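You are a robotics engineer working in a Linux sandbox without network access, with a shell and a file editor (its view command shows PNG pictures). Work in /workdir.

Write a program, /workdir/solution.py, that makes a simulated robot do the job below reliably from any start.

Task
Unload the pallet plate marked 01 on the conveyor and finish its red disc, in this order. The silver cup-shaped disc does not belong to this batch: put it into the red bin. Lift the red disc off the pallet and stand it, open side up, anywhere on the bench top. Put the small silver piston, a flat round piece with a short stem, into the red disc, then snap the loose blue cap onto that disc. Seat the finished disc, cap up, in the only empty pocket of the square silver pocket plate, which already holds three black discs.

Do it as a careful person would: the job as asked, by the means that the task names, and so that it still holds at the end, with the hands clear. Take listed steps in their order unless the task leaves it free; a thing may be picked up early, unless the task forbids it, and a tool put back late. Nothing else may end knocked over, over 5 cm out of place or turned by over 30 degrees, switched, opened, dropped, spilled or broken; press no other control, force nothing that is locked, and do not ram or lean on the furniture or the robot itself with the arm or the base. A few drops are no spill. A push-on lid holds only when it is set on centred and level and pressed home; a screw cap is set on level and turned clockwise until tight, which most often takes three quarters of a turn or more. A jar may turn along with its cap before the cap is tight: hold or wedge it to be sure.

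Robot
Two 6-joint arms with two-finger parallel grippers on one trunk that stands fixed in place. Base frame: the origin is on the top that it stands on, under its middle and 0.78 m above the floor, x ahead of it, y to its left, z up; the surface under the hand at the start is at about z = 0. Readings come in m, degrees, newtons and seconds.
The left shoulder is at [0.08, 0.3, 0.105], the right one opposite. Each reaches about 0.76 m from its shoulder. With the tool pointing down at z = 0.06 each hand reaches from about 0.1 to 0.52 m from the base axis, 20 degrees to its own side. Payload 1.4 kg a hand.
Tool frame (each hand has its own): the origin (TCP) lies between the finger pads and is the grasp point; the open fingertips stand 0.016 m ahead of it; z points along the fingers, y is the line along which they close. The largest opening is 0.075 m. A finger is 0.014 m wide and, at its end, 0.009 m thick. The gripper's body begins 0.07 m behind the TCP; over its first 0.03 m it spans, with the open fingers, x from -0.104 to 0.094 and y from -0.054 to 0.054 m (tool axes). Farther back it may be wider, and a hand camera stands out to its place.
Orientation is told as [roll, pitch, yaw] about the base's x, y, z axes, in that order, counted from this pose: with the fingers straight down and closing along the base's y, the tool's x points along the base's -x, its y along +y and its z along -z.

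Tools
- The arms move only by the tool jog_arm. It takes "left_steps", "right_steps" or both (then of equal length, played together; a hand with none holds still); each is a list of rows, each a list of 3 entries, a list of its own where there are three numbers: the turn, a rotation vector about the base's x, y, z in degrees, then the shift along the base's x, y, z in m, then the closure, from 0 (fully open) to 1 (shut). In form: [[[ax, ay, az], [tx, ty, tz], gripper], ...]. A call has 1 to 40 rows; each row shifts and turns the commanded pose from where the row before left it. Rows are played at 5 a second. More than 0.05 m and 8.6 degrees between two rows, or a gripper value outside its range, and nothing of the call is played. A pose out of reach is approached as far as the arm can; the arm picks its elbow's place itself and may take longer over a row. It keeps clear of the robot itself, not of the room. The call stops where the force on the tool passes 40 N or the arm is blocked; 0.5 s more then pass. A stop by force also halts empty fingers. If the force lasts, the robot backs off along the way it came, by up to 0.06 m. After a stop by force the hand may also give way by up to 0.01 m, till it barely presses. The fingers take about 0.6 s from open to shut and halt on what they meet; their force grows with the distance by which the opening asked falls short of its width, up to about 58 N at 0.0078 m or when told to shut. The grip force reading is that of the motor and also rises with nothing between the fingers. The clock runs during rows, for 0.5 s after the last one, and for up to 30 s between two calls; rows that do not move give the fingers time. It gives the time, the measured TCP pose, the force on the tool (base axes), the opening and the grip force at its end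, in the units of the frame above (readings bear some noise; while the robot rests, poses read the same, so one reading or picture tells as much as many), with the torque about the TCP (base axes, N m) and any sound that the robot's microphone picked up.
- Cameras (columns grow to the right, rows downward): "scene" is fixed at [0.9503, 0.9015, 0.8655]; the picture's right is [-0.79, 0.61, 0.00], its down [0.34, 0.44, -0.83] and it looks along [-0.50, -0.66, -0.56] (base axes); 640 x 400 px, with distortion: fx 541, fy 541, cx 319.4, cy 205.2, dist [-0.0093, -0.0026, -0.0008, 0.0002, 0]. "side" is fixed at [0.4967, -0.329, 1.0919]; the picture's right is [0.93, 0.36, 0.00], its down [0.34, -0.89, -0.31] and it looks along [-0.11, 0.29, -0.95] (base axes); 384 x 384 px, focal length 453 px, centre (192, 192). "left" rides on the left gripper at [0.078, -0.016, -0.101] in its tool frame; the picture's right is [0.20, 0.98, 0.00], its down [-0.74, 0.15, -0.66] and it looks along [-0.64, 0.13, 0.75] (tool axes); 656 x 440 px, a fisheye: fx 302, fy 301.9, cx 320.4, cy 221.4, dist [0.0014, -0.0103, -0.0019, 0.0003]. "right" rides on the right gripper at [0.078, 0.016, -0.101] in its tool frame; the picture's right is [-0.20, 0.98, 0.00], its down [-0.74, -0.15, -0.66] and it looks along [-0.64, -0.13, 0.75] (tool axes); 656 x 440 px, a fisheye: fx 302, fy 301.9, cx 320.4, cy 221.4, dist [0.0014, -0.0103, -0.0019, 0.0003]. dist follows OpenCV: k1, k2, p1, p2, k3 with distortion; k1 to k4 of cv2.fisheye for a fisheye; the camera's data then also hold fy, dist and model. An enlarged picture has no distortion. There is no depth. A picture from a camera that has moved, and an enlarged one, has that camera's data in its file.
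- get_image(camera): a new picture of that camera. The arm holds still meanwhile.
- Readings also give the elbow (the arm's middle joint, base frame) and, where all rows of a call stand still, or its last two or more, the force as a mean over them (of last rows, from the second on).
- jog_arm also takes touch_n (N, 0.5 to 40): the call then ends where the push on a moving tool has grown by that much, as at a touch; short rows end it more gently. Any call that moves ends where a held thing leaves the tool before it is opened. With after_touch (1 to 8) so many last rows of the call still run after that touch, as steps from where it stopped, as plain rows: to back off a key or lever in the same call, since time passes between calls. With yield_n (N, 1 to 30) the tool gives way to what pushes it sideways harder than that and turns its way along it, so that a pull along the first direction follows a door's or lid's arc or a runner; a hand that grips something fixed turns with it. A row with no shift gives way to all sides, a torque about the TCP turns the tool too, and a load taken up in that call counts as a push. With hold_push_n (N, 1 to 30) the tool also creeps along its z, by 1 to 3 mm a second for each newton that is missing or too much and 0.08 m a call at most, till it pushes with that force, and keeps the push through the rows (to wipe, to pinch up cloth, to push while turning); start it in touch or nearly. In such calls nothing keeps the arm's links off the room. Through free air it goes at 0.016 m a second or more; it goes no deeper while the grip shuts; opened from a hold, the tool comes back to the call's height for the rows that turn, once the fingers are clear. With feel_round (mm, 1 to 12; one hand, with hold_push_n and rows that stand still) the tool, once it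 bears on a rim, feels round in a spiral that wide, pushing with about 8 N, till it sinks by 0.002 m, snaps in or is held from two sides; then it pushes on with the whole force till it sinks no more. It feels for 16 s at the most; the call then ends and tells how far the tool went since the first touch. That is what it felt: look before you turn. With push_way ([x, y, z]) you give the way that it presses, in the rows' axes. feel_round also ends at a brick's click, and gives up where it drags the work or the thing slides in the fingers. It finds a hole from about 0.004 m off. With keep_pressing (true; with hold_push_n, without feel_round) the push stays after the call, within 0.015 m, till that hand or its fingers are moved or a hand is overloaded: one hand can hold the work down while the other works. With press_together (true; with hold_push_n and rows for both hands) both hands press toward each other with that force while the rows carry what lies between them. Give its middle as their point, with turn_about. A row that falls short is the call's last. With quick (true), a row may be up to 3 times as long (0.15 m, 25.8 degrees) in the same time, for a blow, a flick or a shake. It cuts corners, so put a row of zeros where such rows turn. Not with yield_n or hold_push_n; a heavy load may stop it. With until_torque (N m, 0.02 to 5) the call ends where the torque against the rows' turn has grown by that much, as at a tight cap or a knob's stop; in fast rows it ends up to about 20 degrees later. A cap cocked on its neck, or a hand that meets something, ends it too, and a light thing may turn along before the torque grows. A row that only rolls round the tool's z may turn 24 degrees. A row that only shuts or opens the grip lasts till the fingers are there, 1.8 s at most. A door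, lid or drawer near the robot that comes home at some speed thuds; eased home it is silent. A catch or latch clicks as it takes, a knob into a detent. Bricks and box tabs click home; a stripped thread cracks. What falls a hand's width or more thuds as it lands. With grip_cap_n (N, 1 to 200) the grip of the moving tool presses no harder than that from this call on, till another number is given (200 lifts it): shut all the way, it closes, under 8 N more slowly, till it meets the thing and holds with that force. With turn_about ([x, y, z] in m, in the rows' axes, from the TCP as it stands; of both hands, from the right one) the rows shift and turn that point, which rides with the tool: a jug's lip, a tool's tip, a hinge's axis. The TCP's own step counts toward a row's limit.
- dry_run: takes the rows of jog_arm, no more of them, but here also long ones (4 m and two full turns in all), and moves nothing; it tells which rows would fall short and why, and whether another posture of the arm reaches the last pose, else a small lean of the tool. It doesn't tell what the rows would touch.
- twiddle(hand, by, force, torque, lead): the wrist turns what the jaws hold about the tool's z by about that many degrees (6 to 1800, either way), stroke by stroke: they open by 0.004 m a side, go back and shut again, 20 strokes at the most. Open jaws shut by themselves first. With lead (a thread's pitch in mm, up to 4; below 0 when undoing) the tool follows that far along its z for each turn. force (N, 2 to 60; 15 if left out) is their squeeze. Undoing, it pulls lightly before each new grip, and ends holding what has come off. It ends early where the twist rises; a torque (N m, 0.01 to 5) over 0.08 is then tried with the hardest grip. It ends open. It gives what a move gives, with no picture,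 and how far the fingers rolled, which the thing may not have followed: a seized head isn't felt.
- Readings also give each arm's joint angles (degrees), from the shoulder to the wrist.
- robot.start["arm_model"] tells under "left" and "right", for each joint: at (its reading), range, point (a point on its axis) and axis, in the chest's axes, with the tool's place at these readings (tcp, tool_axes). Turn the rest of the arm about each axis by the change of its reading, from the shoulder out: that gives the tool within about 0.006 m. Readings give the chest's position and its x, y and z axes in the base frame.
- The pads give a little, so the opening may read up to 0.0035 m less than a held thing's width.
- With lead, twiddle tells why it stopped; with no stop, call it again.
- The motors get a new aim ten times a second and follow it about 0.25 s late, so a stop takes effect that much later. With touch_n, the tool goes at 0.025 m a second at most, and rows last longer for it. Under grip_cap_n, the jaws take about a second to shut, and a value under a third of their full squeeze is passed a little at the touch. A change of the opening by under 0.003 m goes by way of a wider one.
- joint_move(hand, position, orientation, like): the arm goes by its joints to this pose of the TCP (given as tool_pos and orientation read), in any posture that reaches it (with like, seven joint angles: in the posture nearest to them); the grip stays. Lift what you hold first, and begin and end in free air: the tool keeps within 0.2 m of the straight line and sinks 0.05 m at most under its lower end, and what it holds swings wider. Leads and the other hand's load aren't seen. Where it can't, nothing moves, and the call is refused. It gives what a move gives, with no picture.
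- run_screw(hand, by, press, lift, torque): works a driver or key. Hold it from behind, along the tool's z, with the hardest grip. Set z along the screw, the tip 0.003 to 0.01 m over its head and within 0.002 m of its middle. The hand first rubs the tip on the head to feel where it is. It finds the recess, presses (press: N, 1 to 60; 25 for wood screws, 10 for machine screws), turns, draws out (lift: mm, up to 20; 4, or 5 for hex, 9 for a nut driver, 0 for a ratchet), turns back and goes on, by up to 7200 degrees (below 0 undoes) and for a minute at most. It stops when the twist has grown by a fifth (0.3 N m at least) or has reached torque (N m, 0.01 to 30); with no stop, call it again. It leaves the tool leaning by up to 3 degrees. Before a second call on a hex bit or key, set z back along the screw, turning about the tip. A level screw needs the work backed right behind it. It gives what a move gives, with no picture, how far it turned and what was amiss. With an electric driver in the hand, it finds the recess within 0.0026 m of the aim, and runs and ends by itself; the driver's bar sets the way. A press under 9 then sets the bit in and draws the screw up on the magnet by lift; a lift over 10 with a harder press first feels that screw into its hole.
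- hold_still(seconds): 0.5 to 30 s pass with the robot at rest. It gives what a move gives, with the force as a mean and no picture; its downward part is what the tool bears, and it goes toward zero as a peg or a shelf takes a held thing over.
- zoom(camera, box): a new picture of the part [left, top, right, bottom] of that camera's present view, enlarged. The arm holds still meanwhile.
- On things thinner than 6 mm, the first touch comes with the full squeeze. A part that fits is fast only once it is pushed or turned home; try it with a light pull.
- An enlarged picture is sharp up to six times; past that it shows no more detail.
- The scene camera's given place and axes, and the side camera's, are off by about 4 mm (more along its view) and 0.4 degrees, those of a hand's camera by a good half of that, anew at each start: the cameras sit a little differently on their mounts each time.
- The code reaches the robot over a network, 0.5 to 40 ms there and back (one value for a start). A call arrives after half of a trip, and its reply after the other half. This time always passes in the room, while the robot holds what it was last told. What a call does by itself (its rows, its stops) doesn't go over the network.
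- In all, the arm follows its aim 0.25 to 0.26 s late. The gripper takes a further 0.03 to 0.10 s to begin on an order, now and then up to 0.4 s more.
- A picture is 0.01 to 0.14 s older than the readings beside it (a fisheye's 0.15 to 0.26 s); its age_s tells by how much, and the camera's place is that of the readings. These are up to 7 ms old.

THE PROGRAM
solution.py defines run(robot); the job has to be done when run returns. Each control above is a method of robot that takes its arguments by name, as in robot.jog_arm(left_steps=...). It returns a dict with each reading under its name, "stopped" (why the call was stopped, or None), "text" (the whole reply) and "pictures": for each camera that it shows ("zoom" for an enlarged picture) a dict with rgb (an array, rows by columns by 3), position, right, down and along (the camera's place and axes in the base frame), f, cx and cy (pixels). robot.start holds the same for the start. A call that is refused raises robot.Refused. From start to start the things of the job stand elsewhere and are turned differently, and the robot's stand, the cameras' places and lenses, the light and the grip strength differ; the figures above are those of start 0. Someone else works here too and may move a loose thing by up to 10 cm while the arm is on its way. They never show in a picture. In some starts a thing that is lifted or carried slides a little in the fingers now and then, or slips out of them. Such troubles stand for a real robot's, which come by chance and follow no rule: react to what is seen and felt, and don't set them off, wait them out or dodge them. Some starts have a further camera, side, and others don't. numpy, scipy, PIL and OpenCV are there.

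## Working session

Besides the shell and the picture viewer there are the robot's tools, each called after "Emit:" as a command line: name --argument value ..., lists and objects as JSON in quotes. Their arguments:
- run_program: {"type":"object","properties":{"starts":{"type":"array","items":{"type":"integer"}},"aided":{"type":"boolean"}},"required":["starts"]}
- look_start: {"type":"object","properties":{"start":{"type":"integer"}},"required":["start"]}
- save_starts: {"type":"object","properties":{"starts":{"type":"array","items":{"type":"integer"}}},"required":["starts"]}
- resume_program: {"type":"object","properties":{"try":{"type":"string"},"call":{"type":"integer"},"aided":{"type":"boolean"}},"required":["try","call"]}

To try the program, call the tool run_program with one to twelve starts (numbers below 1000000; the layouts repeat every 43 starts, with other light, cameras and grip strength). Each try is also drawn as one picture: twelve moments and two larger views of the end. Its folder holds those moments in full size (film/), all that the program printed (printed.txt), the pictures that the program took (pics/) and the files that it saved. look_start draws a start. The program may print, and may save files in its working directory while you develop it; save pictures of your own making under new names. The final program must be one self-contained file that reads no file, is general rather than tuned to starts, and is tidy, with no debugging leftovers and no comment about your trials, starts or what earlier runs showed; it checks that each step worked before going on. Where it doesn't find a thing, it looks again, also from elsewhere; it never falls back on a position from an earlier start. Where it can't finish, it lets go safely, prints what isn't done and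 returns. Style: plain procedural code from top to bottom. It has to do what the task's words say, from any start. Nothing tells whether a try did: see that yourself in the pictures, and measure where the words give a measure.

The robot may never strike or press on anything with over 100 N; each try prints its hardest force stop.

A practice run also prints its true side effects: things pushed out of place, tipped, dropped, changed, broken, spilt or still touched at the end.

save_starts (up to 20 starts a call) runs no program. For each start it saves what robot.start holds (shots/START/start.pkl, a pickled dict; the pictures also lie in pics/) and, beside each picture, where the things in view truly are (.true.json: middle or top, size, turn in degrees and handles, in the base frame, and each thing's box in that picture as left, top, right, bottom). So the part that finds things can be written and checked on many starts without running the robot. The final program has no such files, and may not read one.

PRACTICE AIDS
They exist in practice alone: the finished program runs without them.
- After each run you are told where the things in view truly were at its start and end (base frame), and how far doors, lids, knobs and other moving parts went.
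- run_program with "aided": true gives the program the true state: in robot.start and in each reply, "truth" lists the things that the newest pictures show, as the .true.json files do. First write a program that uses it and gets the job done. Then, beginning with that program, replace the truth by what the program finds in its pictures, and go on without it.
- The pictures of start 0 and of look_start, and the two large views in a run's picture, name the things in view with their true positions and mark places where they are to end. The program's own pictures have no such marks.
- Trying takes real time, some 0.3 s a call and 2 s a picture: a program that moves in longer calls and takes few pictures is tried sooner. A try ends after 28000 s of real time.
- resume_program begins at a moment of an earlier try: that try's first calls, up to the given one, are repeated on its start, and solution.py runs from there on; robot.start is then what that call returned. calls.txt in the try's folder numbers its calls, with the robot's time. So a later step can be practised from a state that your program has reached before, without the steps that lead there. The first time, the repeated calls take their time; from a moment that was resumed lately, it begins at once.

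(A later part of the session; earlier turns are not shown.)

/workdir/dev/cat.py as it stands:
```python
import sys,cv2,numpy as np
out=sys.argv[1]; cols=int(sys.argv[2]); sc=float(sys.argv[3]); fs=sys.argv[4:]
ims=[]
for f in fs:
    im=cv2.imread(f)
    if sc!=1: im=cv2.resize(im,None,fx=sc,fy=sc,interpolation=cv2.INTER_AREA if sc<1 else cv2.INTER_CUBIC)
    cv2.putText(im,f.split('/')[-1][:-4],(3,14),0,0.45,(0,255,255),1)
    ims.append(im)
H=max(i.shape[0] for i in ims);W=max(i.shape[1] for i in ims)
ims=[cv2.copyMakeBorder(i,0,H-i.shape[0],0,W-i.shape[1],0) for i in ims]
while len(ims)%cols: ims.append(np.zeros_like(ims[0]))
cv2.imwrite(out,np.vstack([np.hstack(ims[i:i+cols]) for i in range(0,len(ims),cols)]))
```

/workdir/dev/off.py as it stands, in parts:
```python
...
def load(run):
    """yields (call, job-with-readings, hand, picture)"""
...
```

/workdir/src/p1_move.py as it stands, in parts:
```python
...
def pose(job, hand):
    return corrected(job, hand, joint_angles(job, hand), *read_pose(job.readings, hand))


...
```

Emit:
run_program --starts '[28,9]' --aided true

```text
start 28: the program ran to its end; ended at 500 s after 350 calls; force stops 0; side effects: none; picture: runs/018_start28/film.png
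truly, at the start (base frame, m): disc middle [0.564, -0.015, 0.161], turned 0.0 degrees; rejects bin middle [0.405, -0.27, 0.025], turned 131.0 degrees; disc middle [0.564, 0.111, 0.161], turned 0.0 degrees; work bench top [0.225, 0.4, 0.0], turned 0.0 degrees; piston middle [0.318, 0.094, 0.008], turned 139.0 degrees; silver plate second pocket top [0.347, 0.021, 0.008], turned 0.0 degrees; conveyor stop button middle [0.432, 0.399, 0.06], slid to -0.0 (shut 0.0, open 0.004); emergency stop middle [0.49, 0.399, 0.081], slid to 0.0 (shut 0.0, open 0.008); conveyor start button middle [0.432, 0.438, 0.06], slid to -0.0 (shut 0.0, open 0.004); belt speed dial middle [0.441, 0.485, 0.064], turned to 0.0 degrees (shut -45.0, open 45.0); parts scale middle [0.588, -0.35, 0.009], turned 0.0 degrees; cap middle [0.25, -0.172, 0.004], turned 0.0 degrees; destination switch middle [0.443, 0.553, 0.064], turned to -45.0 degrees (shut -45.0, open 45.0); disc middle [0.413, -0.045, 0.019], turned 0.0 degrees; disc middle [0.347, -0.045, 0.019], turned 0.0 degrees; main switch middle [0.496, 0.553, 0.064], turned to 90.0 degrees (shut 0.0, open 90.0)
truly, at the end (base frame, m): disc middle [0.392, -0.271, 0.016], turned -15.0 degrees; rejects bin middle [0.405, -0.27, 0.025], turned 131.0 degrees; disc middle [0.217, -0.071, 0.013], turned -40.0 degrees; work bench top [0.225, 0.4, 0.0], turned 0.0 degrees; piston middle [0.218, -0.071, 0.013], turned 111.0 degrees; silver plate second pocket top [0.347, 0.021, 0.008], turned 0.0 degrees; disc tray middle [0.265, 0.55, 0.008], turned 0.0 degrees; destination switch middle [0.443, 0.553, 0.064], turned to -45.0 degrees (shut -45.0, open 45.0); pallet gate middle [0.471, 0.65, 0.135], slid to 0.0 (shut 0.0, open 0.024); parts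 scale middle [0.588, -0.35, 0.009], turned 0.0 degrees; cap middle [0.218, -0.073, 0.028], turned 23.0 degrees; parts scale tare button middle [0.64, -0.412, 0.019], slid to -0.0 (shut 0.0, open 0.002)
truly, parts that move: conveyor stop button slides from 0 (shut) to 4 (open) mm: -0 at the start, -0 to -0 on the way, -0 at the end; emergency stop slides from 0 (shut) to 8 (open) mm: 0 at the start, 0 to 0 on the way, 0 at the end; conveyor start button slides from 0 (shut) to 4 (open) mm: -0 at the start, -0 to -0 on the way, -0 at the end; belt speed dial turns from -45 (shut) to 45 (open) degrees: 0 at the start, 0 to 0 on the way, 0 at the end; destination switch turns from -45 (shut) to 45 (open) degrees: -45 at the start, -45 to -45 on the way, -45 at the end; main switch turns from 0 (shut) to 90 (open) degrees: 90 at the start, 90 to 90 on the way, 90 at the end; parts scale tare button slides from 0 (shut) to 2 (open) mm: -0 at the start, -0 to -0 on the way, -0 at the end; pallet gate slides from 0 (shut) to 24 (open) mm: 0 at the start, 0 to 0 on the way, 0 at the end
Not done: snap the loose cap onto the red disc
Not done: seat the finished disc in the empty pocket

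start 9: the program ran to its end; ended at 303 s after 176 calls; force stops 0; side effects: none; picture: runs/018_start9/film.png
truly, at the start (base frame, m): disc middle [0.564, 0.035, 0.161], turned 0.0 degrees; rejects bin middle [0.216, -0.159, 0.025], turned -134.0 degrees; disc middle [0.564, 0.161, 0.161], turned 0.0 degrees; work bench top [0.225, 0.45, 0.0], turned 0.0 degrees; piston middle [0.256, 0.392, 0.008], turned -75.0 degrees; silver plate second pocket top [0.286, 0.173, 0.008], turned 0.0 degrees; cap middle [0.352, 0.173, 0.031], turned 0.0 degrees; conveyor stop button middle [0.432, 0.449, 0.06], slid to -0.0 (shut 0.0, open 0.004); disc middle [0.352, 0.173, 0.019], turned 0.0 degrees; emergency stop middle [0.49, 0.449, 0.081], slid to 0.0 (shut 0.0, open 0.008); conveyor start button middle [0.432, 0.488, 0.06], slid to -0.0 (shut 0.0, open 0.004); pocket plate middle [0.319, 0.14, 0.008], turned 0.0 degrees; parts scale middle [0.588, -0.3, 0.009], turned 0.0 degrees; disc middle [0.352, 0.107, 0.019], turned 0.0 degrees; disc middle [0.286, 0.107, 0.019], turned 0.0 degrees; belt speed dial middle [0.441, 0.535, 0.064], turned to 0.0 degrees (shut -45.0, open 45.0)
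truly, at the end (base frame, m): disc middle [0.215, -0.156, 0.016], turned -88.0 degrees; rejects bin middle [0.216, -0.159, 0.025], turned -134.0 degrees; disc middle [0.294, 0.171, 0.021], turned -7.0 degrees; work bench top [0.225, 0.45, 0.0], turned 0.0 degrees; piston middle [0.294, 0.171, 0.021], turned -127.0 degrees; silver plate second pocket top [0.294, 0.172, 0.008], turned -1.0 degrees; conveyor stop button middle [0.432, 0.449, 0.06], slid to -0.0 (shut 0.0, open 0.004); disc tray middle [0.265, 0.6, 0.008], turned 0.0 degrees; conveyor start button middle [0.432, 0.488, 0.06], slid to -0.0 (shut 0.0, open 0.004); belt speed dial middle [0.441, 0.535, 0.064], turned to 0.0 degrees (shut -45.0, open 45.0); emergency stop middle [0.49, 0.449, 0.081], slid to 0.0 (shut 0.0, open 0.008); destination switch middle [0.443, 0.603, 0.064], turned to -45.0 degrees (shut -45.0, open 45.0); cap middle [0.294, 0.171, 0.033], turned 44.0 degrees; cap middle [0.36, 0.17, 0.031], turned -1.0 degrees; main switch middle [0.496, 0.603, 0.064], turned to 90.0 degrees (shut 0.0, open 90.0); disc middle [0.36, 0.17, 0.019], turned -1.0 degrees
truly, parts that move: conveyor stop button slides from 0 (shut) to 4 (open) mm: -0 at the start, -0 to -0 on the way, -0 at the end; emergency stop slides from 0 (shut) to 8 (open) mm: 0 at the start, 0 to 0 on the way, 0 at the end; conveyor start button slides from 0 (shut) to 4 (open) mm: -0 at the start, -0 to -0 on the way, -0 at the end; belt speed dial turns from -45 (shut) to 45 (open) degrees: 0 at the start, 0 to 0 on the way, 0 at the end; parts scale tare button slides from 0 (shut) to 2 (open) mm: -0 at the start, -0 to -0 on the way, -0 at the end; destination switch turns from -45 (shut) to 45 (open) degrees: -45 at the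 start, -45 to -45 on the way, -45 at the end; main switch turns from 0 (shut) to 90 (open) degrees: 90 at the start, 90 to 90 on the way, 90 at the end
```

```bash
cd /workdir; cat > dev/o.sh <<'E'
# dev/o.sh RUN FROM_PATTERN [TO]
awk -v p="$2" -v q="${3:-zzzz}" '$0~q && f{exit} $0~p{f=1} f' runs/$1*/out.txt | grep -v "confirm\| -> " | sed 's/the commanded pose.*//; s/the force on the tool changed by as much as was asked;/touch/; s/   */ /g; s/, /,/g' | cut -c1-190
E
sh dev/o.sh 018_start9 insert_piston
```

```text
65 ===== insert_piston
67 plan left 10 [0,0] 0.143 
70 fit l piston 0.818 [264.6,394.2,2.4] ax [4.0,-0.2] d [1.0,-0.2,2.4] err [9,2,2] 0
72 plan left 10 [0,0] 0.137 
75 fit l piston 0.818 [264.4,393.3,0.4] ax [3.0,0.9] d [-0.8,-1.1,-0.6] err [8,1,0] 0
77 # stopped in row 22 (left hand): touch 
77 touch at [-1.4,-0.2,-3.8]
79 gripped piston 0.007 [2.5,0.0,23.7]
82 plan left 30 [0] 0.148 
85 fit l held piston 0.93 [351.2,281.2,58.0] ax [3.3,-0.9] d [1.2,-1.9,1.4] err [11,1,-3] 1
85 fit l red disc 0.974 [352.1,283.1,-3.4] ax [0.2,-0.4] d [1.4,0.2,-3.7] err [12,1,-3] 0
85 line up [-1.2,-1.6,61.4] lean 3.019
92 tip_piston_in sunk 12.287
92 TRUE [('disc',[0.215,-0.156,0.016],0),('disc',[0.337,0.283,0.013],0),('piston',[0.337,0.283,0.02],3)]
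93 opened 0.011
96 fit l red disc 0.974 [348.4,283.6,-0.4] ax [0.2,-0.4] d [-3.5,1.4,0.8] err [10,0,0] 0
98 plan left 15 [0] 0.074 
101 fit l red disc 0.917 [349.6,282.2,0.1] ax [-0.9,-0.2] d [-19.2,-0.6,31.3] err [12,-2,0] 0
102 plan left 15 [0] 0.06 
103 fit l red disc 0.917 [347.4,282.0,0.0] ax [-0.6,-0.1] d [-0.1,0.1,0.2] err [9,-2,0] 0
103 inside 0.977 0.644 0.109
103 TRUE [('disc',[0.215,-0.156,0.016],0),('disc',[0.338,0.284,0.013],0),('piston',[0.338,0.284,0.013],0)]
103 ===== snap_cap
105 plan left 20 [15,0] 0.524 
108 fit l cap 0.948 [195.3,-22.9,4.8] ax [1.6,1.5] d [0.6,-0.1,-0.8] err [6,-3,5] 0
110 plan left 15 [0,0] 0.145 
113 fit l cap 0.935 [196.2,-20.0,1.6] ax [1.1,1.3] d [-1.3,-0.4,0.1] err [7,0,2] 0
116 # stopped in row 17 (left hand): touch 
116 touch at [0.5,0.4,-1.7]
121 gripped cap 0.039 [1.4,0.0,19.9]
126 fit l held cap 0.983 [347.5,278.8,55.7] ax [0.6,1.2] d [1.2,-1.9,1.8] err [7,2,-3] 2
126 fit l red disc 0.941 [342.9,286.9,-4.6] ax [1.8,-1.2] d [-3.2,5.1,-4.4] err [5,3,-5] 0
126 line up [3.4,-7.7,60.4] lean 1.485
132 fit l held cap 1.0 [348.1,285.1,27.0] ax [-0.0,0.2] d [-1.1,-0.0,0.8] err [11,2,0] 1
132 fit l red disc 0.758 [348.6,286.1,-0.1] ax [-0.2,-0.8] d [-0.8,1.2,1.3] err [11,2,0] 0
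132 line up [-0.5,-1.0,27.1] lean 0.0
136 fit l held cap 1.0 [348.9,285.8,28.3] ax [0.3,0.1] d [0.1,-0.0,-0.1] err [12,2,-1] 1
136 fit l red disc 0.783 [348.7,286.1,-0.1] ax [-0.1,-0.8] d [0.1,0.2,-0.1] err [11,2,0] 0
136 line up [0.2,-0.3,28.4] lean 0.0
137 # stopped in row 8 (left hand): touch 
138 # the left tool went since the first touch: [0.0014,0.0,-0.0034] | heard: snap | stopped in row 10 (left hand): it sank and bears again,or is held from two sides; 
138 cap sunk 5.091
141 fit l finished disc 0.978 [348.8,285.8,-0.3] ax [0.8,-0.1] d [0.1,-0.1,-0.3] err [12,2,0] 0
141 TRUE [('disc',[0.215,-0.156,0.016],0),('disc',[0.337,0.284,0.013],0),('piston',[0.338,0.284,0.013],0),('cap',[0.337,0.284,0.025],0),('cap',[0.352,0.173,0.031],0)]
142 ===== seat_disc
143 plan left 15 [0] 0.058 
146 fit l pocket 0.979 [300.9,170.2,5.3] ax [-0.4,0.6] d [2.0,0.7,-2.7] err [15,-3,-3] None
147 plan left 15 [0] 0.116 
149 plan left 15 [0,0] 0.133 
152 fit l finished disc 0.971 [351.1,286.0,0.6] ax [0.5,-0.2] d [2.4,0.9,-7.4] err [14,2,1] 0
154 plan left 20 [0,0] 0.146 
157 fit l finished disc 0.986 [351.6,286.4,0.9] ax [0.5,-0.1] d [-0.5,0.7,0.6] err [15,2,1] 0
161 gripped finished disc 0.039 [6.7,-0.0,27.2]
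168 fit l held finished disc 0.948 [299.6,170.4,43.4] ax [-0.1,-0.3] d [-1.2,-1.1,0.5] err [15,-2,2] 1
168 fit l pocket 0.97 [302.3,170.2,6.5] ax [-1.1,0.5] d [1.5,-0.7,-0.2] err [16,-3,-2] None
168 line up [-2.6,0.1,37.0] lean 0.0
170 # stopped in row 3 (left hand): touch 
170 in pocket [0.6,-1.1,10.5]
171 # the left tool went since the first touch: [0.0047,-0.0014,-0.0019]
171 in pocket [4.4,-3.8,8.1]
174 fit l cap 0.883 [308.1,167.8,31.3] ax [0.0,0.4] d [6.6,-2.7,24.1] err [14,-3,2] 0
174 TRUE [('disc',[0.215,-0.156,0.016],0),('disc',[0.294,0.171,0.021],0),('piston',[0.294,0.171,0.021],0),('cap',[0.294,0.171,0.033],0),('cap',[0.36,0.17,0.031],0)]
176 real 682.833 cpu 94.22
```

```bash
cd /workdir; sh dev/o.sh 018_start28 insert_piston | head -120
```

```text
64 ===== insert_piston
66 plan left 20 [0,0] 0.196 
69 fit l piston 0.909 [321.6,97.1,-0.1] ax [1.7,-1.2] d [2.5,-1.5,-0.1] err [4,3,0] 0
71 plan left 25 [0,0] 0.228 
74 fit l piston 0.818 [321.5,97.7,0.5] ax [1.2,-0.9] d [-0.3,0.8,0.5] err [4,4,0] 0
76 # stopped in row 19 (left hand): touch 
76 touch at [-0.4,-0.5,-2.5]
81 gripped piston 0.006 [5.8,0.0,24.0]
84 plan left 45 [0] 0.258 
88 fit l held piston 1.0 [235.2,-51.2,57.4] ax [0.9,-0.6] d [1.3,-0.8,0.8] err [6,3,1] 0
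88 fit l red disc 0.977 [234.8,-48.7,1.3] ax [-0.0,-0.1] d [0.6,0.9,0.7] err [6,2,1] 0
88 line up [0.5,-2.5,56.1] lean 0.852
95 # stopped in row 10 (left hand): touch 
96 tip_piston_in sunk 7.294
96 TRUE [('disc',[0.392,-0.271,0.016],0),('disc',[0.229,-0.05,0.013],0),('piston',[0.229,-0.05,0.026],4)]
97 opened 0.012
100 fit l red disc 0.992 [231.7,-51.3,1.2] ax [0.0,0.1] d [-3.2,-2.0,0.9] err [5,1,1] 0
102 # right hand would fall short: row 12,13,14 (row 12: the arm would meet the other arm; short by 0.03 m and 5.0 degrees; no clear posture reaches the last pose from here)
102 plan right 15 [0] 0.061 
106 fit r red disc 0.962 [214.8,-49.5,0.1] ax [0.4,-1.3] d [-12.4,-15.2,35.8] err [-12,3,0] 0
107 plan right 15 [0] 0.058 
108 fit r red disc 0.97 [216.2,-54.2,0.1] ax [-0.0,-0.5] d [0.1,-0.1,-0.1] err [-11,-2,0] 0
108 inside 0.815 0.717 -0.023
108 TRUE [('disc',[0.392,-0.271,0.016],0),('disc',[0.227,-0.052,0.013],0),('piston',[0.228,-0.052,0.013],0)]
108 ===== snap_cap
110 plan right 15 [0,0] 0.108 
113 fit r cap 0.974 [236.6,-175.5,1.2] ax [1.6,0.4] d [-0.2,0.5,0.1] err [-13,-3,1] 0
115 plan right 15 [0,0] 0.116 
118 fit r cap 1.0 [238.9,-175.1,-0.7] ax [0.6,0.4] d [-0.5,-0.2,-1.4] err [-11,-3,-1] 0
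120 # stopped in row 14 (right hand): touch 
120 touch at [-1.2,1.4,0.5]
124 gripped cap 0.038 [1.9,-0.0,19.6]
129 fit r held cap 1.0 [215.0,-54.2,54.5] ax [0.7,-1.4] d [-0.6,0.9,-0.6] err [-8,1,-1] 1
129 fit r red disc 0.804 [218.9,-52.6,0.6] ax [0.1,0.1] d [2.8,3.1,0.5] err [-8,-1,1] 0
129 line up [-3.8,-1.6,53.9] lean 1.778
136 fit r held cap 1.0 [219.5,-53.7,28.0] ax [-0.0,0.9] d [-0.6,-0.6,0.7] err [-7,-1,0] 1
136 fit r red disc 0.77 [219.0,-53.4,1.0] ax [-0.1,-0.2] d [0.2,-0.9,0.7] err [-8,-1,1] 0
136 line up [0.5,-0.3,27.0] lean 1.362
139 fit r held cap 1.0 [219.5,-53.9,27.7] ax [0.1,0.1] d [-0.0,-0.1,0.1] err [-7,-1,0] 0
139 fit r red disc 0.77 [219.7,-53.9,0.2] ax [0.1,-0.0] d [0.7,-0.3,-0.1] err [-7,-2,0] 0
139 line up [-0.2,-0.0,27.4] lean 0.956
140 # stopped in row 10 (right hand): touch 
141 # the right tool went since the first touch: [-0.0012,0.0009,-0.0006]
141 cap sunk 4.892
146 fit r held cap 1.0 [220.4,-53.9,28.0] ax [0.8,0.4] d [0.1,0.1,-0.1] err [-7,-1,-1] 0
146 fit r red disc 0.846 [216.9,-53.8,0.0] ax [0.2,0.0] d [-2.7,0.1,-0.1] err [-8,-2,0] 0
146 line up [3.5,-0.1,27.9] lean 1.274
153 fit r held cap 1.0 [217.4,-53.3,28.2] ax [-0.6,-0.2] d [-0.1,-0.1,0.1] err [-8,1,-1] 1
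153 fit r red disc 0.795 [215.7,-53.1,0.1] ax [0.2,0.3] d [-1.2,0.7,0.1] err [-9,-1,0] 0
153 line up [1.7,-0.2,28.0] lean 1.144
159 fit r held cap 1.0 [216.5,-52.7,28.3] ax [0.6,0.3] d [-0.2,-0.2,0.2] err [-8,-1,-1] 0
159 fit r red disc 0.795 [216.8,-53.5,-0.3] ax [0.2,0.3] d [1.0,-0.4,-0.4] err [-8,-1,0] 0
159 line up [-0.3,0.7,28.5] lean 1.117
160 # stopped in row 8 (right hand): touch 
161 # the right tool went since the first touch: [0.0007,-0.0005,-0.0002]
161 cap sunk 4.072
166 fit r held cap 1.0 [217.8,-52.9,27.6] ax [-0.1,-0.3] d [0.0,-0.0,-0.0] err [-7,0,0] 1
166 fit r red disc 0.938 [212.9,-60.2,-1.0] ax [0.1,0.2] d [-4.1,-7.1,-1.0] err [-8,-1,-1] 0
166 line up [4.8,7.2,28.6] lean 1.066
172 fit r held cap 1.0 [214.9,-58.7,28.1] ax [-0.1,0.3] d [0.1,0.2,-0.2] err [-7,1,0] 1
172 fit r red disc 0.77 [213.0,-59.0,1.2] ax [-0.1,-0.1] d [-0.4,0.4,1.5] err [-8,0,1] 0
172 line up [1.9,0.4,26.9] lean 1.026
179 fit r held cap 1.0 [214.1,-59.5,28.6] ax [0.4,-0.7] d [-0.1,-0.1,0.1] err [-7,0,0] 1
179 fit r red disc 0.795 [213.3,-59.9,0.1] ax [0.1,-0.0] d [0.7,-0.2,-0.3] err [-8,-1,0] 0
179 line up [0.8,0.4,28.4] lean 1.228
180 # stopped in row 9 (right hand): touch 
181 # the right tool went since the first touch: [0.0007,-0.0008,0.0001]
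181 cap sunk 3.988
188 fit r held cap 1.0 [214.5,-59.8,28.0] ax [-0.0,0.6] d [0.0,-0.0,-0.1] err [-7,0,-1] 1
188 fit r red disc 0.935 [210.3,-65.4,-0.0] ax [-0.0,0.0] d [-3.0,-5.4,-0.1] err [-9,0,0] 0
188 line up [4.2,5.6,28.0] lean 1.083
195 fit r held cap 1.0 [211.6,-65.2,29.0] ax [0.2,-0.8] d [-0.2,-0.1,0.2] err [-6,0,0] 1
195 fit r red disc 0.808 [211.4,-65.8,0.3] ax [0.1,0.2] d [1.1,-0.5,0.3] err [-8,-1,0] 0
195 line up [0.2,0.7,28.7] lean 1.257
202 fit r held cap 1.0 [212.6,-65.4,27.6] ax [-0.3,0.5] d [0.4,0.4,-0.5] err [-7,1,0] 1
202 fit r red disc 0.758 [210.2,-65.2,0.1] ax [-0.1,-0.1] d [-1.1,0.7,-0.1] err [-9,0,0] 0
202 line up [2.4,-0.2,27.5] lean 1.1
203 # stopped in row 8 (right hand): touch 
204 # the right tool went since the first touch: [0.0008,-0.0007,-0.0005]
204 cap sunk 3.444
208 fit r finished disc 0.572 [211.1,-69.2,-4.1] ax [3.1,-0.6] d [0.9,-3.9,-4.2] err [-6,2,-4] 0
208 TRUE [('disc',[0.392,-0.271,0.016],0),('disc',[0.217,-0.071,0.013],0),('piston',[0.218,-0.071,0.013],0),('cap',[0.218,-0.073,0.028],10),('cap',[0.413,0.021,0.031],0)]
209 ===== snap_cap
212 fit l cap 0.974 [226.3,-70.6,22.1] ax [-1.0,9.5] d [3.3,-5.8,-7.0] err [8,2,2] 10
213 fit l cap 1.0 [422.6,24.5,23.7] ax [0.4,0.1] d [19.3,-9.7,-15.1] err [10,3,-3] 0
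217 fit l cap 1.0 [417.0,25.4,20.6] ax [1.0,-0.5] d [9.7,-8.0,-9.3] err [4,4,-6] 0
219 fit r cap 1.0 [211.7,-73.8,22.9] ax [-1.2,10.5] d [-3.4,-12.1,17.0] err [-6,-1,3] 10
220 fit r cap 1.0 [407.1,18.3,26.3] ax [0.3,0.4] d [11.6,12.4,-11.1] err [-6,-3,-1] 0
224 fit r cap 1.0 [211.0,-70.9,24.0] ax [-1.0,10.6] d [-6.1,-6.5,12.4] err [-7,2,4] 10
225 fit r cap 1.0 [406.8,21.8,26.8] ax [0.3,0.3] d [15.4,12.0,-12.6] err [189,95,7] 10
228 fit l cap 1.0 [419.3,27.7,24.2] ax [0.6,-0.9] d [-11.7,14.1,15.6] err [6,7,-3] 0
229 fit l cap 0.987 [225.7,-69.9,19.9] ax [-1.0,9.2] d [1.8,-4.8,-5.2] err [8,3,0] 10
231 fit r cap 0.961 [407.0,12.6,26.3] ax [-0.1,-0.5] d [6.9,10.4,-7.8] err [-6,-8,-1] 0
233 plan left 25 [-75,0] 1.182 
237 fit l cap 0.922 [416.5,20.7,25.3] ax [0.4,-0.1] d [-0.5,-2.1,-2.9] err [4,0,-2] 0
240 fit l cap 1.0 [226.6,-71.2,21.8] ax [-1.1,9.5] d [4.5,-8.3,-8.6] err [9,2,2] 10
241 fit l cap 1.0 [422.9,24.5,23.8] ax [0.3,0.2] d [20.0,-9.8,-14.9] err [10,3,-3] 0
245 fit l cap 1.0 [417.2,25.5,20.8] ax [1.0,-0.5] d [12.1,-10.9,-11.9] err [4,5,-6] 0
247 fit r cap 1.0 [212.0,-88.0,15.2] ax [-1.1,12.7] d [-3.8,-12.8,19.8] err [-6,-15,-5] 10
248 fit r cap 1.0 [408.6,2.0,15.7] ax [0.2,2.6] d [10.4,10.9,-10.3] err [-4,-19,-11] 0
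252 fit r cap 0.0 [224.1,-78.1,9.3] ax [0.0,0.0] d [0.0,0.0,0.0] err [6,-5,-11] 10
253 fit r cap 1.0 [414.8,7.4,25.8] ax [-1.0,1.9] d [18.3,13.1,-14.5] err [197,80,6] 10
256 fit l cap 1.0 [419.0,25.8,23.4] ax [0.6,-0.6] d [2.4,2.5,1.5] err [6,5,-4] 0
257 fit l cap 0.987 [224.3,-70.8,19.9] ax [-0.8,9.3] d [2.2,-6.3,-6.5] err [6,2,0] 10
259 fit r cap 0.948 [402.1,-0.2,10.0] ax [1.0,1.3] d [3.1,4.6,-3.9] err [-11,-21,-17] 0
261 plan left 20 [0,0] 0.748 
265 fit l cap 0.974 [418.2,24.0,25.6] ax [0.5,-0.2] d [3.0,-0.9,-2.9] err [5,3,-1] 0
268 fit l cap 1.0 [226.2,-70.7,22.1] ax [-1.1,9.5] d [3.8,-7.1,-7.3] err [8,2,2] 10
269 fit l cap 1.0 [422.7,24.2,23.6] ax [0.4,0.1] d [21.3,-10.7,-15.8] err [10,3,-3] 0
273 fit l cap 1.0 [416.7,24.8,20.9] ax [0.9,-0.5] d [10.1,-8.6,-9.7] err [4,4,-6] 0
275 fit r cap 1.0 [211.9,-89.5,12.9] ax [-1.2,12.9] d [-3.6,-12.1,19.3] err [-6,-16,-7] 10
276 fit r cap 1.0 [408.1,0.8,13.4] ax [0.1,2.8] d [10.0,10.2,-9.7] err [-5,-20,-14] 0
280 fit r cap 0.0 [225.7,-79.3,6.9] ax [0.0,0.0] d [0.0,0.0,0.0] err [8,-6,-13] 10
281 fit r cap 1.0 [416.0,5.4,24.8] ax [-1.2,2.1] d [18.0,11.3,-13.7] err [198,78,5] 10
284 fit l cap 0.974 [225.1,-70.6,19.7] ax [-1.0,9.3] d [1.8,-4.8,-5.4] err [7,2,0] 10
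285 fit l cap 1.0 [420.0,25.9,22.7] ax [0.7,-0.5] d [11.7,-5.9,-8.6] err [7,5,-4] 0
287 fit r cap 0.961 [400.6,-1.7,6.4] ax [1.0,1.7] d [1.0,1.9,-1.7] err [-12,-23,-21] 0
289 plan left 20 [0,0] 1.008 
293 fit l cap 0.974 [417.9,23.4,25.4] ax [0.6,-0.2] d [4.4,-2.5,-4.9] err [5,2,-2] 0
296 fit l cap 1.0 [225.0,-71.5,22.4] ax [-0.9,9.6] d [3.9,-7.6,-8.2] err [7,2,2] 10
```

```bash
cd /workdir; python - <<'E'
import pickle
for run,h,rng in(('018_start28','right',[138,139,140,141,142,160,161,180,181,203,204]),('018_start9','left',[135,137,138,139,169,170,171,172])):
    L,EX=pickle.load(open(f'/workdir/runs/{run}/log.pkl','rb'))
    for n in rng:
        name,k,r=L[n]
        if name=='jog_arm': print(n,r['time_s'],len(k[h+'_steps']),{a:b for a,b in k.items() if 'steps' not in a and a!='push_way'},r[h+'_tool_pos'],r[h+'_orientation'],r[h+'_gripper_width'],r[h+'_force'],[(t['name'],t['centre'],t['tilt']) for t in r.get('truth',[]) if t['name'] in('cap','piston') and (t['centre'][1]<0 or t['centre'][0]<.345)])
print(L[171][2]['text'])
E
cat > dev/x1.py <<'E'
import numpy as np
def run(robot):
    h='right'
    def j(rows,**k):
        r=robot.jog_arm(**{h+'_steps':[[[0,0,0],list(s),1.0] for s in rows]},**k)
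        ex=[l for l in r['text'].split('\n') if l and not l.startswith(('left','right','chest','time_s'))]
        print(r['time_s'],k,r[h+'_tool_pos'],r[h+'_orientation'],r[h+'_gripper_width'],r[h+'_force'],[(t['name'],t['centre'],t['tilt']) for t in r.get('truth',[]) if t['name'] in('cap','piston') and t['centre'][1]<0],ex,file=open('out.txt','a'))
        return r
    for i in range(5): j([(0,0,-.001),(0,0,0)])
    for f in (3,5,8,12,16,22,30):
        r=j([(0,0,0)]*10,hold_push_n=f,push_way=[0,0,-1])
        if 'snap' in r['text']: break
    robot.zoom(camera=h,box=[230,150,410,330])
    j([(0,0,.002)]*4)
    robot.zoom(camera=h,box=[230,150,410,330])
E
cp dev/x1.py solution.py; python dev/ov.py 018_start28 129,139,146,208 4 0.6; cp tmp/a.png tmp/b.png; python dev/ov.py 018_start9 103,136,168,174 4 0.6; python dev/cat.py tmp/a.png 1 1 tmp/b.png tmp/a.png
```

```text
138 215.9 2 {} [0.2184, -0.0401, 0.0516] [1.4, -18.6, 57.8] 0.0385 [0.9, 2.9, 1.4] [('piston', [0.228, -0.052, 0.013], 0), ('cap', [0.226, -0.053, 0.032], 0)]
140 219.9 14 {'touch_n': 4} [0.2186, -0.0394, 0.0458] [1.4, -18.9, 57.8] 0.0385 [-0.8, -1.5, -1.5] [('piston', [0.228, -0.052, 0.013], 0), ('cap', [0.227, -0.052, 0.027], 1)]
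141 237.0 10 {'hold_push_n': 5, 'feel_round': 2.5} [0.217, -0.0386, 0.044] [0.2, -19.9, 58.4] 0.0385 [-2.5, -1.3, 8.3] [('piston', [0.228, -0.051, 0.013], 0), ('cap', [0.226, -0.052, 0.025], 2)]
142 238.5 5 {} [0.2155, -0.0398, 0.046] [1.0, -19.6, 58.1] 0.0385 [0.1, 0.2, -1.7] [('piston', [0.225, -0.052, 0.013], 0), ('cap', [0.224, -0.053, 0.027], 1)]
160 259.0 14 {'touch_n': 4} [0.2152, -0.04, 0.0477] [1.7, -18.2, 57.5] 0.0385 [-1.1, -0.3, 1.4] [('piston', [0.225, -0.052, 0.013], 0), ('cap', [0.223, -0.053, 0.029], 0)]
161 276.3 10 {'hold_push_n': 10, 'feel_round': 2.5} [0.2154, -0.0411, 0.0445] [1.5, -19.9, 58.3] 0.0385 [0.4, 2.1, 9.0] [('piston', [0.226, -0.052, 0.013], 2), ('cap', [0.225, -0.053, 0.026], 2)]
180 298.0 14 {'touch_n': 4} [0.2114, -0.0465, 0.0463] [2.0, -19.2, 57.9] 0.0385 [-0.2, -0.8, 1.9] [('piston', [0.221, -0.059, 0.013], 0), ('cap', [0.221, -0.06, 0.027], 1)]
181 315.1 10 {'hold_push_n': 15, 'feel_round': 2.5} [0.2129, -0.0483, 0.0452] [2.0, -21.1, 57.9] 0.0385 [0.3, 2.7, 9.0] [('piston', [0.223, -0.059, 0.013], 2), ('cap', [0.222, -0.06, 0.026], 3)]
203 339.9 14 {'touch_n': 4} [0.2103, -0.0534, 0.0477] [0.7, -18.5, 58.2] 0.0385 [-0.2, 0.6, 1.5] [('piston', [0.219, -0.065, 0.013], 0), ('cap', [0.22, -0.067, 0.029], 1)]
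204 357.0 10 {'hold_push_n': 20, 'feel_round': 2.5} [0.2111, -0.0544, 0.0461] [1.5, -20.9, 57.3] 0.0385 [-0.9, -1.3, 9.8] [('piston', [0.22, -0.065, 0.013], 0), ('cap', [0.221, -0.067, 0.028], 2)]
135 214.5 2 {} [0.3349, 0.2854, 0.0462] [0.2, -13.4, -5.5] 0.0386 [-3.2, -0.5, -0.5] [('piston', [0.338, 0.284, 0.013], 0), ('cap', [0.337, 0.284, 0.033], 1)]
137 218.5 14 {'touch_n': 4} [0.3329, 0.2851, 0.0419] [0.2, -13.1, -5.6] 0.0386 [0.6, -1.0, 1.3] [('piston', [0.338, 0.284, 0.013], 0), ('cap', [0.335, 0.284, 0.029], 2)]
138 222.9 10 {'hold_push_n': 5, 'feel_round': 2.5} [0.3349, 0.2852, 0.0377] [0.3, -13.8, -5.6] 0.0386 [-1.5, -0.6, 3.4] [('piston', [0.338, 0.284, 0.013], 0), ('cap', [0.337, 0.284, 0.025], 0)]
139 224.5 5 {} [0.335, 0.2851, 0.0378] [0.3, -13.8, -5.6] 0.052 [-0.7, -0.5, 0.0] [('piston', [0.338, 0.284, 0.013], 0), ('cap', [0.337, 0.284, 0.025], 0)]
169 275.7 4 {} [0.2883, 0.1757, 0.0439] [-0.7, -17.9, -29.7] 0.0388 [-0.1, -0.7, 1.0] [('piston', [0.289, 0.171, 0.028], 1), ('cap', [0.288, 0.172, 0.041], 1)]
170 276.9 19 {'touch_n': 4} [0.2889, 0.1752, 0.0434] [-0.7, -17.9, -29.8] 0.0388 [-1.1, 0.7, 1.5] [('piston', [0.289, 0.171, 0.028], 1), ('cap', [0.289, 0.171, 0.04], 1)]
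171 293.8 10 {'hold_push_n': 4, 'feel_round': 5} [0.2927, 0.172, 0.0412] [0.7, -17.2, -30.8] 0.0388 [1.8, 2.6, 5.2] [('piston', [0.296, 0.169, 0.027], 10), ('cap', [0.294, 0.17, 0.039], 10)]
172 295.6 5 {} [0.2944, 0.1667, 0.0407] [-0.6, -18.1, -30.4] 0.048 [1.7, 0.4, 2.1] [('piston', [0.292, 0.17, 0.025], 14), ('cap', [0.29, 0.171, 0.037], 14)]
time_s: 293.8
left_tool_pos: [0.2927, 0.172, 0.0412]
left_orientation: [0.7, -17.2, -30.8]
left_force: [1.8, 2.6, 5.2]
left_mean force: [-1.03, 0.67, 5.82]
left_ft_torque: [-0.02, 0.03, -0.05]
left_gripper_width: 0.0388
left_finger_force: 20.6
left_joint angles: [29.2, -4.6, 0.0, 127.9, 39.4, 90.2, -1.6]
left_elbow: [0.0589, 0.3013, 0.3679]
right_tool_pos: [0.2298, -0.4426, 0.2013]
right_orientation: [-0.3, -14.1, -40.1]
right_force: [-0.5, 0.0, -0.9]
right_mean force: [0.06, -0.03, 0.02]
right_ft_torque: [0.01, 0.01, -0.03]
right_gripper_width: 0.0
right_finger_force: 45.8
right_joint angles: [-39.8, -11.5, 0.0, 96.4, 81.0, 90.4, 0.4]
right_elbow: [0.0336, -0.2776, 0.3655]
left joints allow a turn about the tool's z of: [120.0, -120.0]
the left tool went since the first touch: [0.0047, -0.0014, -0.0019]
chest position: [0.0001, 0.0002, 0.1051]
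chest axes: [[1.0, 0.0, 0.0001], [0.0, 1.0, 0.0], [-0.0001, 0.0, 1.0]]
4
4
```

View /workdir/tmp/a.png

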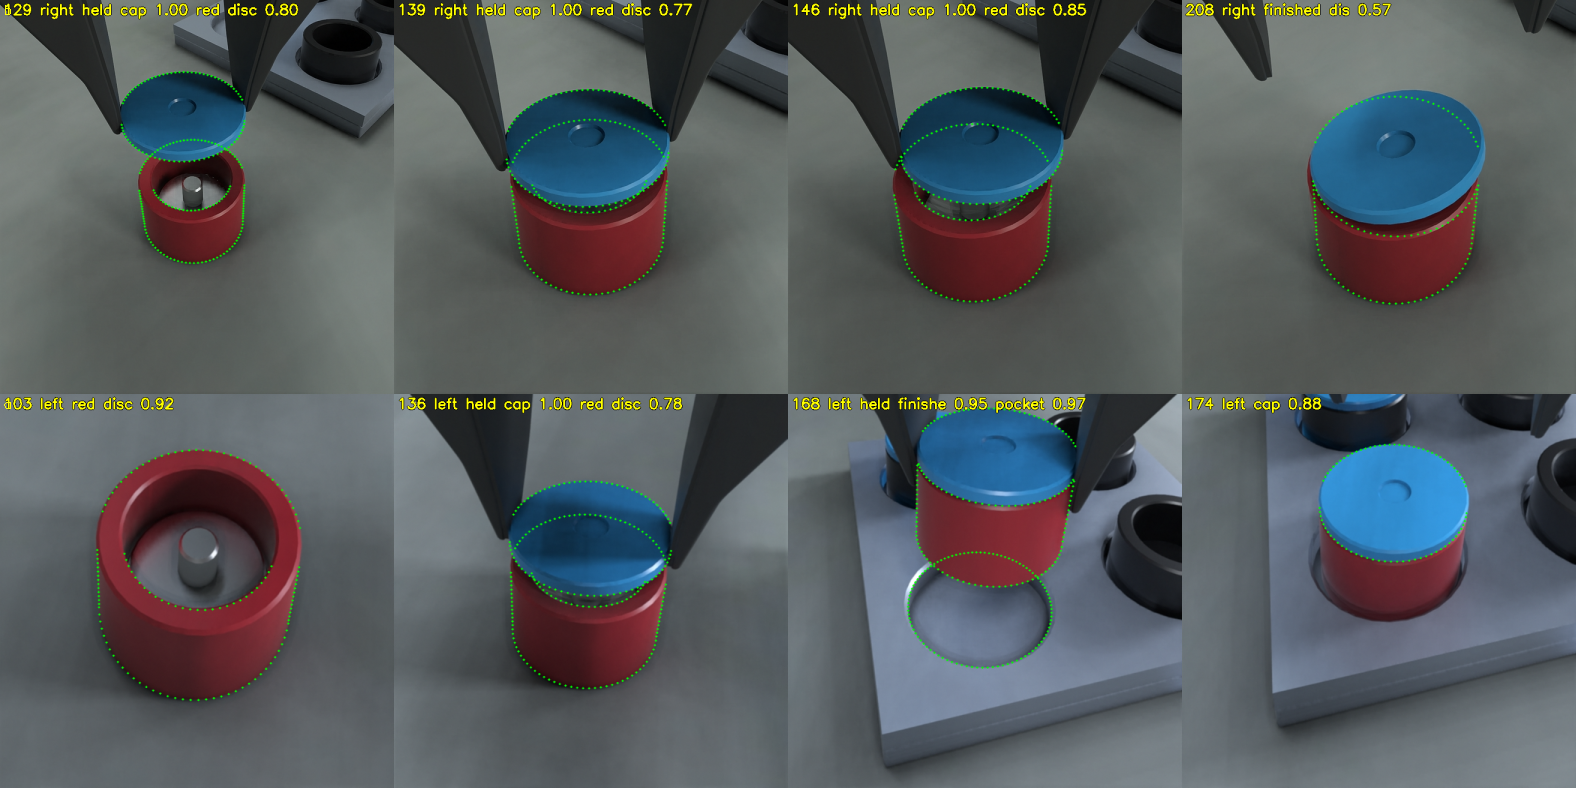

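Emit:
resume_program --try "018_start28" --call 139 --aided true

```text
start 28: the program ran to its end; ended at 240 s after 15 calls; force stops 0; side effects: disc pallet is still touched; cap is still touched; picture: runs/019_start28/film.png
truly, at the start (base frame, m): disc middle [0.564, -0.015, 0.161], turned 0.0 degrees; rejects bin middle [0.405, -0.27, 0.025], turned 131.0 degrees; disc middle [0.564, 0.111, 0.161], turned 0.0 degrees; work bench top [0.225, 0.4, 0.0], turned 0.0 degrees; piston middle [0.318, 0.094, 0.008], turned 139.0 degrees; silver plate second pocket top [0.347, 0.021, 0.008], turned 0.0 degrees; conveyor stop button middle [0.432, 0.399, 0.06], slid to -0.0 (shut 0.0, open 0.004); emergency stop middle [0.49, 0.399, 0.081], slid to 0.0 (shut 0.0, open 0.008); conveyor start button middle [0.432, 0.438, 0.06], slid to -0.0 (shut 0.0, open 0.004); belt speed dial middle [0.441, 0.485, 0.064], turned to 0.0 degrees (shut -45.0, open 45.0); parts scale middle [0.588, -0.35, 0.009], turned 0.0 degrees; cap middle [0.25, -0.172, 0.004], turned 0.0 degrees; destination switch middle [0.443, 0.553, 0.064], turned to -45.0 degrees (shut -45.0, open 45.0); disc middle [0.413, -0.045, 0.019], turned 0.0 degrees; disc middle [0.347, -0.045, 0.019], turned 0.0 degrees; main switch middle [0.496, 0.553, 0.064], turned to 90.0 degrees (shut 0.0, open 90.0)
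truly, at the end (base frame, m): disc middle [0.39, -0.268, 0.016], turned -30.0 degrees; rejects bin middle [0.405, -0.27, 0.025], turned 131.0 degrees; disc middle [0.228, -0.053, 0.013], turned -42.0 degrees; work bench top [0.225, 0.4, 0.0], turned 0.0 degrees; piston middle [0.227, -0.052, 0.013], turned 108.0 degrees; silver plate second pocket top [0.347, 0.021, 0.008], turned 0.0 degrees; cap middle [0.228, -0.053, 0.026], turned 22.0 degrees; disc middle [0.347, -0.045, 0.019], turned 0.0 degrees; pocket plate middle [0.38, -0.012, 0.008], turned 0.0 degrees; disc middle [0.413, -0.045, 0.019], turned 0.0 degrees; cap middle [0.413, 0.021, 0.031], turned 0.0 degrees; disc middle [0.413, 0.021, 0.019], turned 0.0 degrees; disc tray middle [0.265, 0.55, 0.008], turned 0.0 degrees; conveyor start button middle [0.432, 0.438, 0.06], slid to -0.0 (shut 0.0, open 0.004); conveyor stop button middle [0.432, 0.399, 0.06], slid to -0.0 (shut 0.0, open 0.004); belt speed dial middle [0.441, 0.485, 0.064], turned to 0.0 degrees (shut -45.0, open 45.0)
truly, parts that move: conveyor stop button slides from 0 (shut) to 4 (open) mm: -0 at the start, -0 to -0 on the way, -0 at the end; emergency stop slides from 0 (shut) to 8 (open) mm: 0 at the start, 0 to 0 on the way, 0 at the end; conveyor start button slides from 0 (shut) to 4 (open) mm: -0 at the start, -0 to -0 on the way, -0 at the end; belt speed dial turns from -45 (shut) to 45 (open) degrees: 0 at the start, 0 to 0 on the way, 0 at the end; destination switch turns from -45 (shut) to 45 (open) degrees: -45 at the start, -45 to -45 on the way, -45 at the end; main switch turns from 0 (shut) to 90 (open) degrees: 90 at the start, 90 to 90 on the way, 90 at the end; parts scale tare button slides from 0 (shut) to 2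 (open) mm: -0 at the start, -0 to -0 on the way, -0 at the end; pallet gate slides from 0 (shut) to 24 (open) mm: 0 at the start, 0 to 0 on the way, 0 at the end
```

```bash
cd /workdir; cat runs/019_start28/out.txt; python dev/cat.py tmp/a.png 2 0.7 runs/019_start28/pics/*zoom.png
```

```text
217.0 {} [0.2186, -0.0401, 0.0513] [1.1, -18.7, 57.7] 0.0384 [0.4, 1.0, 0.5] [('piston', [0.23, -0.051, 0.013], 0), ('cap', [0.227, -0.053, 0.032], 0)] []
217.9 {} [0.2185, -0.0403, 0.05] [1.4, -18.9, 57.6] 0.0384 [1.5, 1.6, -0.1] [('piston', [0.23, -0.051, 0.013], 0), ('cap', [0.227, -0.053, 0.031], 0)] []
218.8 {} [0.2189, -0.0407, 0.0496] [1.4, -18.9, 57.5] 0.0384 [0.7, 3.0, 0.4] [('piston', [0.23, -0.051, 0.013], 0), ('cap', [0.227, -0.053, 0.03], 0)] []
219.7 {} [0.2185, -0.0402, 0.0485] [1.4, -19.1, 57.5] 0.0384 [0.5, 0.4, 1.1] [('piston', [0.23, -0.051, 0.013], 0), ('cap', [0.227, -0.053, 0.029], 0)] []
220.7 {} [0.2184, -0.04, 0.048] [1.4, -19.1, 57.6] 0.0384 [-0.2, 0.2, 1.7] [('piston', [0.23, -0.051, 0.013], 0), ('cap', [0.227, -0.053, 0.029], 1)] []
223.2 {'hold_push_n': 3, 'push_way': [0, 0, -1]} [0.2188, -0.04, 0.0479] [1.4, -19.3, 57.5] 0.0384 [0.1, 1.5, 5.0] [('piston', [0.23, -0.051, 0.013], 0), ('cap', [0.227, -0.053, 0.029], 1)] []
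225.7 {'hold_push_n': 5, 'push_way': [0, 0, -1]} [0.2189, -0.0398, 0.0475] [1.4, -19.4, 57.5] 0.0384 [0.5, 0.6, 6.0] [('piston', [0.23, -0.051, 0.013], 0), ('cap', [0.227, -0.053, 0.029], 1)] []
228.2 {'hold_push_n': 8, 'push_way': [0, 0, -1]} [0.2194, -0.0388, 0.0442] [1.4, -19.7, 57.6] 0.0384 [-0.3, -0.3, 10.1] [('piston', [0.229, -0.051, 0.013], 0), ('cap', [0.228, -0.052, 0.026], 5)] []
230.7 {'hold_push_n': 12, 'push_way': [0, 0, -1]} [0.2199, -0.0387, 0.0438] [1.3, -19.8, 57.6] 0.0388 [-1.7, -1.2, 13.1] [('piston', [0.23, -0.051, 0.013], 1), ('cap', [0.229, -0.051, 0.026], 4)] []
233.2 {'hold_push_n': 16, 'push_way': [0, 0, -1]} [0.2202, -0.0385, 0.0437] [1.2, -20.0, 57.6] 0.0388 [-1.1, -1.2, 14.6] [('piston', [0.23, -0.051, 0.013], 1), ('cap', [0.229, -0.051, 0.026], 3)] []
235.8 {'hold_push_n': 22, 'push_way': [0, 0, -1]} [0.2211, -0.0386, 0.0427] [1.1, -20.2, 57.6] 0.0388 [-3.8, -2.1, 21.8] [('piston', [0.231, -0.05, 0.013], 1), ('cap', [0.23, -0.051, 0.026], 2)] []
238.3 {'hold_push_n': 30, 'push_way': [0, 0, -1]} [0.2214, -0.0361, 0.0275] [1.2, -20.7, 57.8] 0.0392 [-0.7, -1.6, 17.1] [('piston', [0.23, -0.049, 0.013], 0), ('cap', [0.23, -0.049, 0.025], 0)] ['heard: snap']
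239.6 {} [0.2198, -0.0388, 0.0289] [1.3, -19.7, 57.7] 0.0391 [-0.9, -1.7, -0.9] [('piston', [0.227, -0.052, 0.013], 1), ('cap', [0.228, -0.053, 0.026], 1)] []
```

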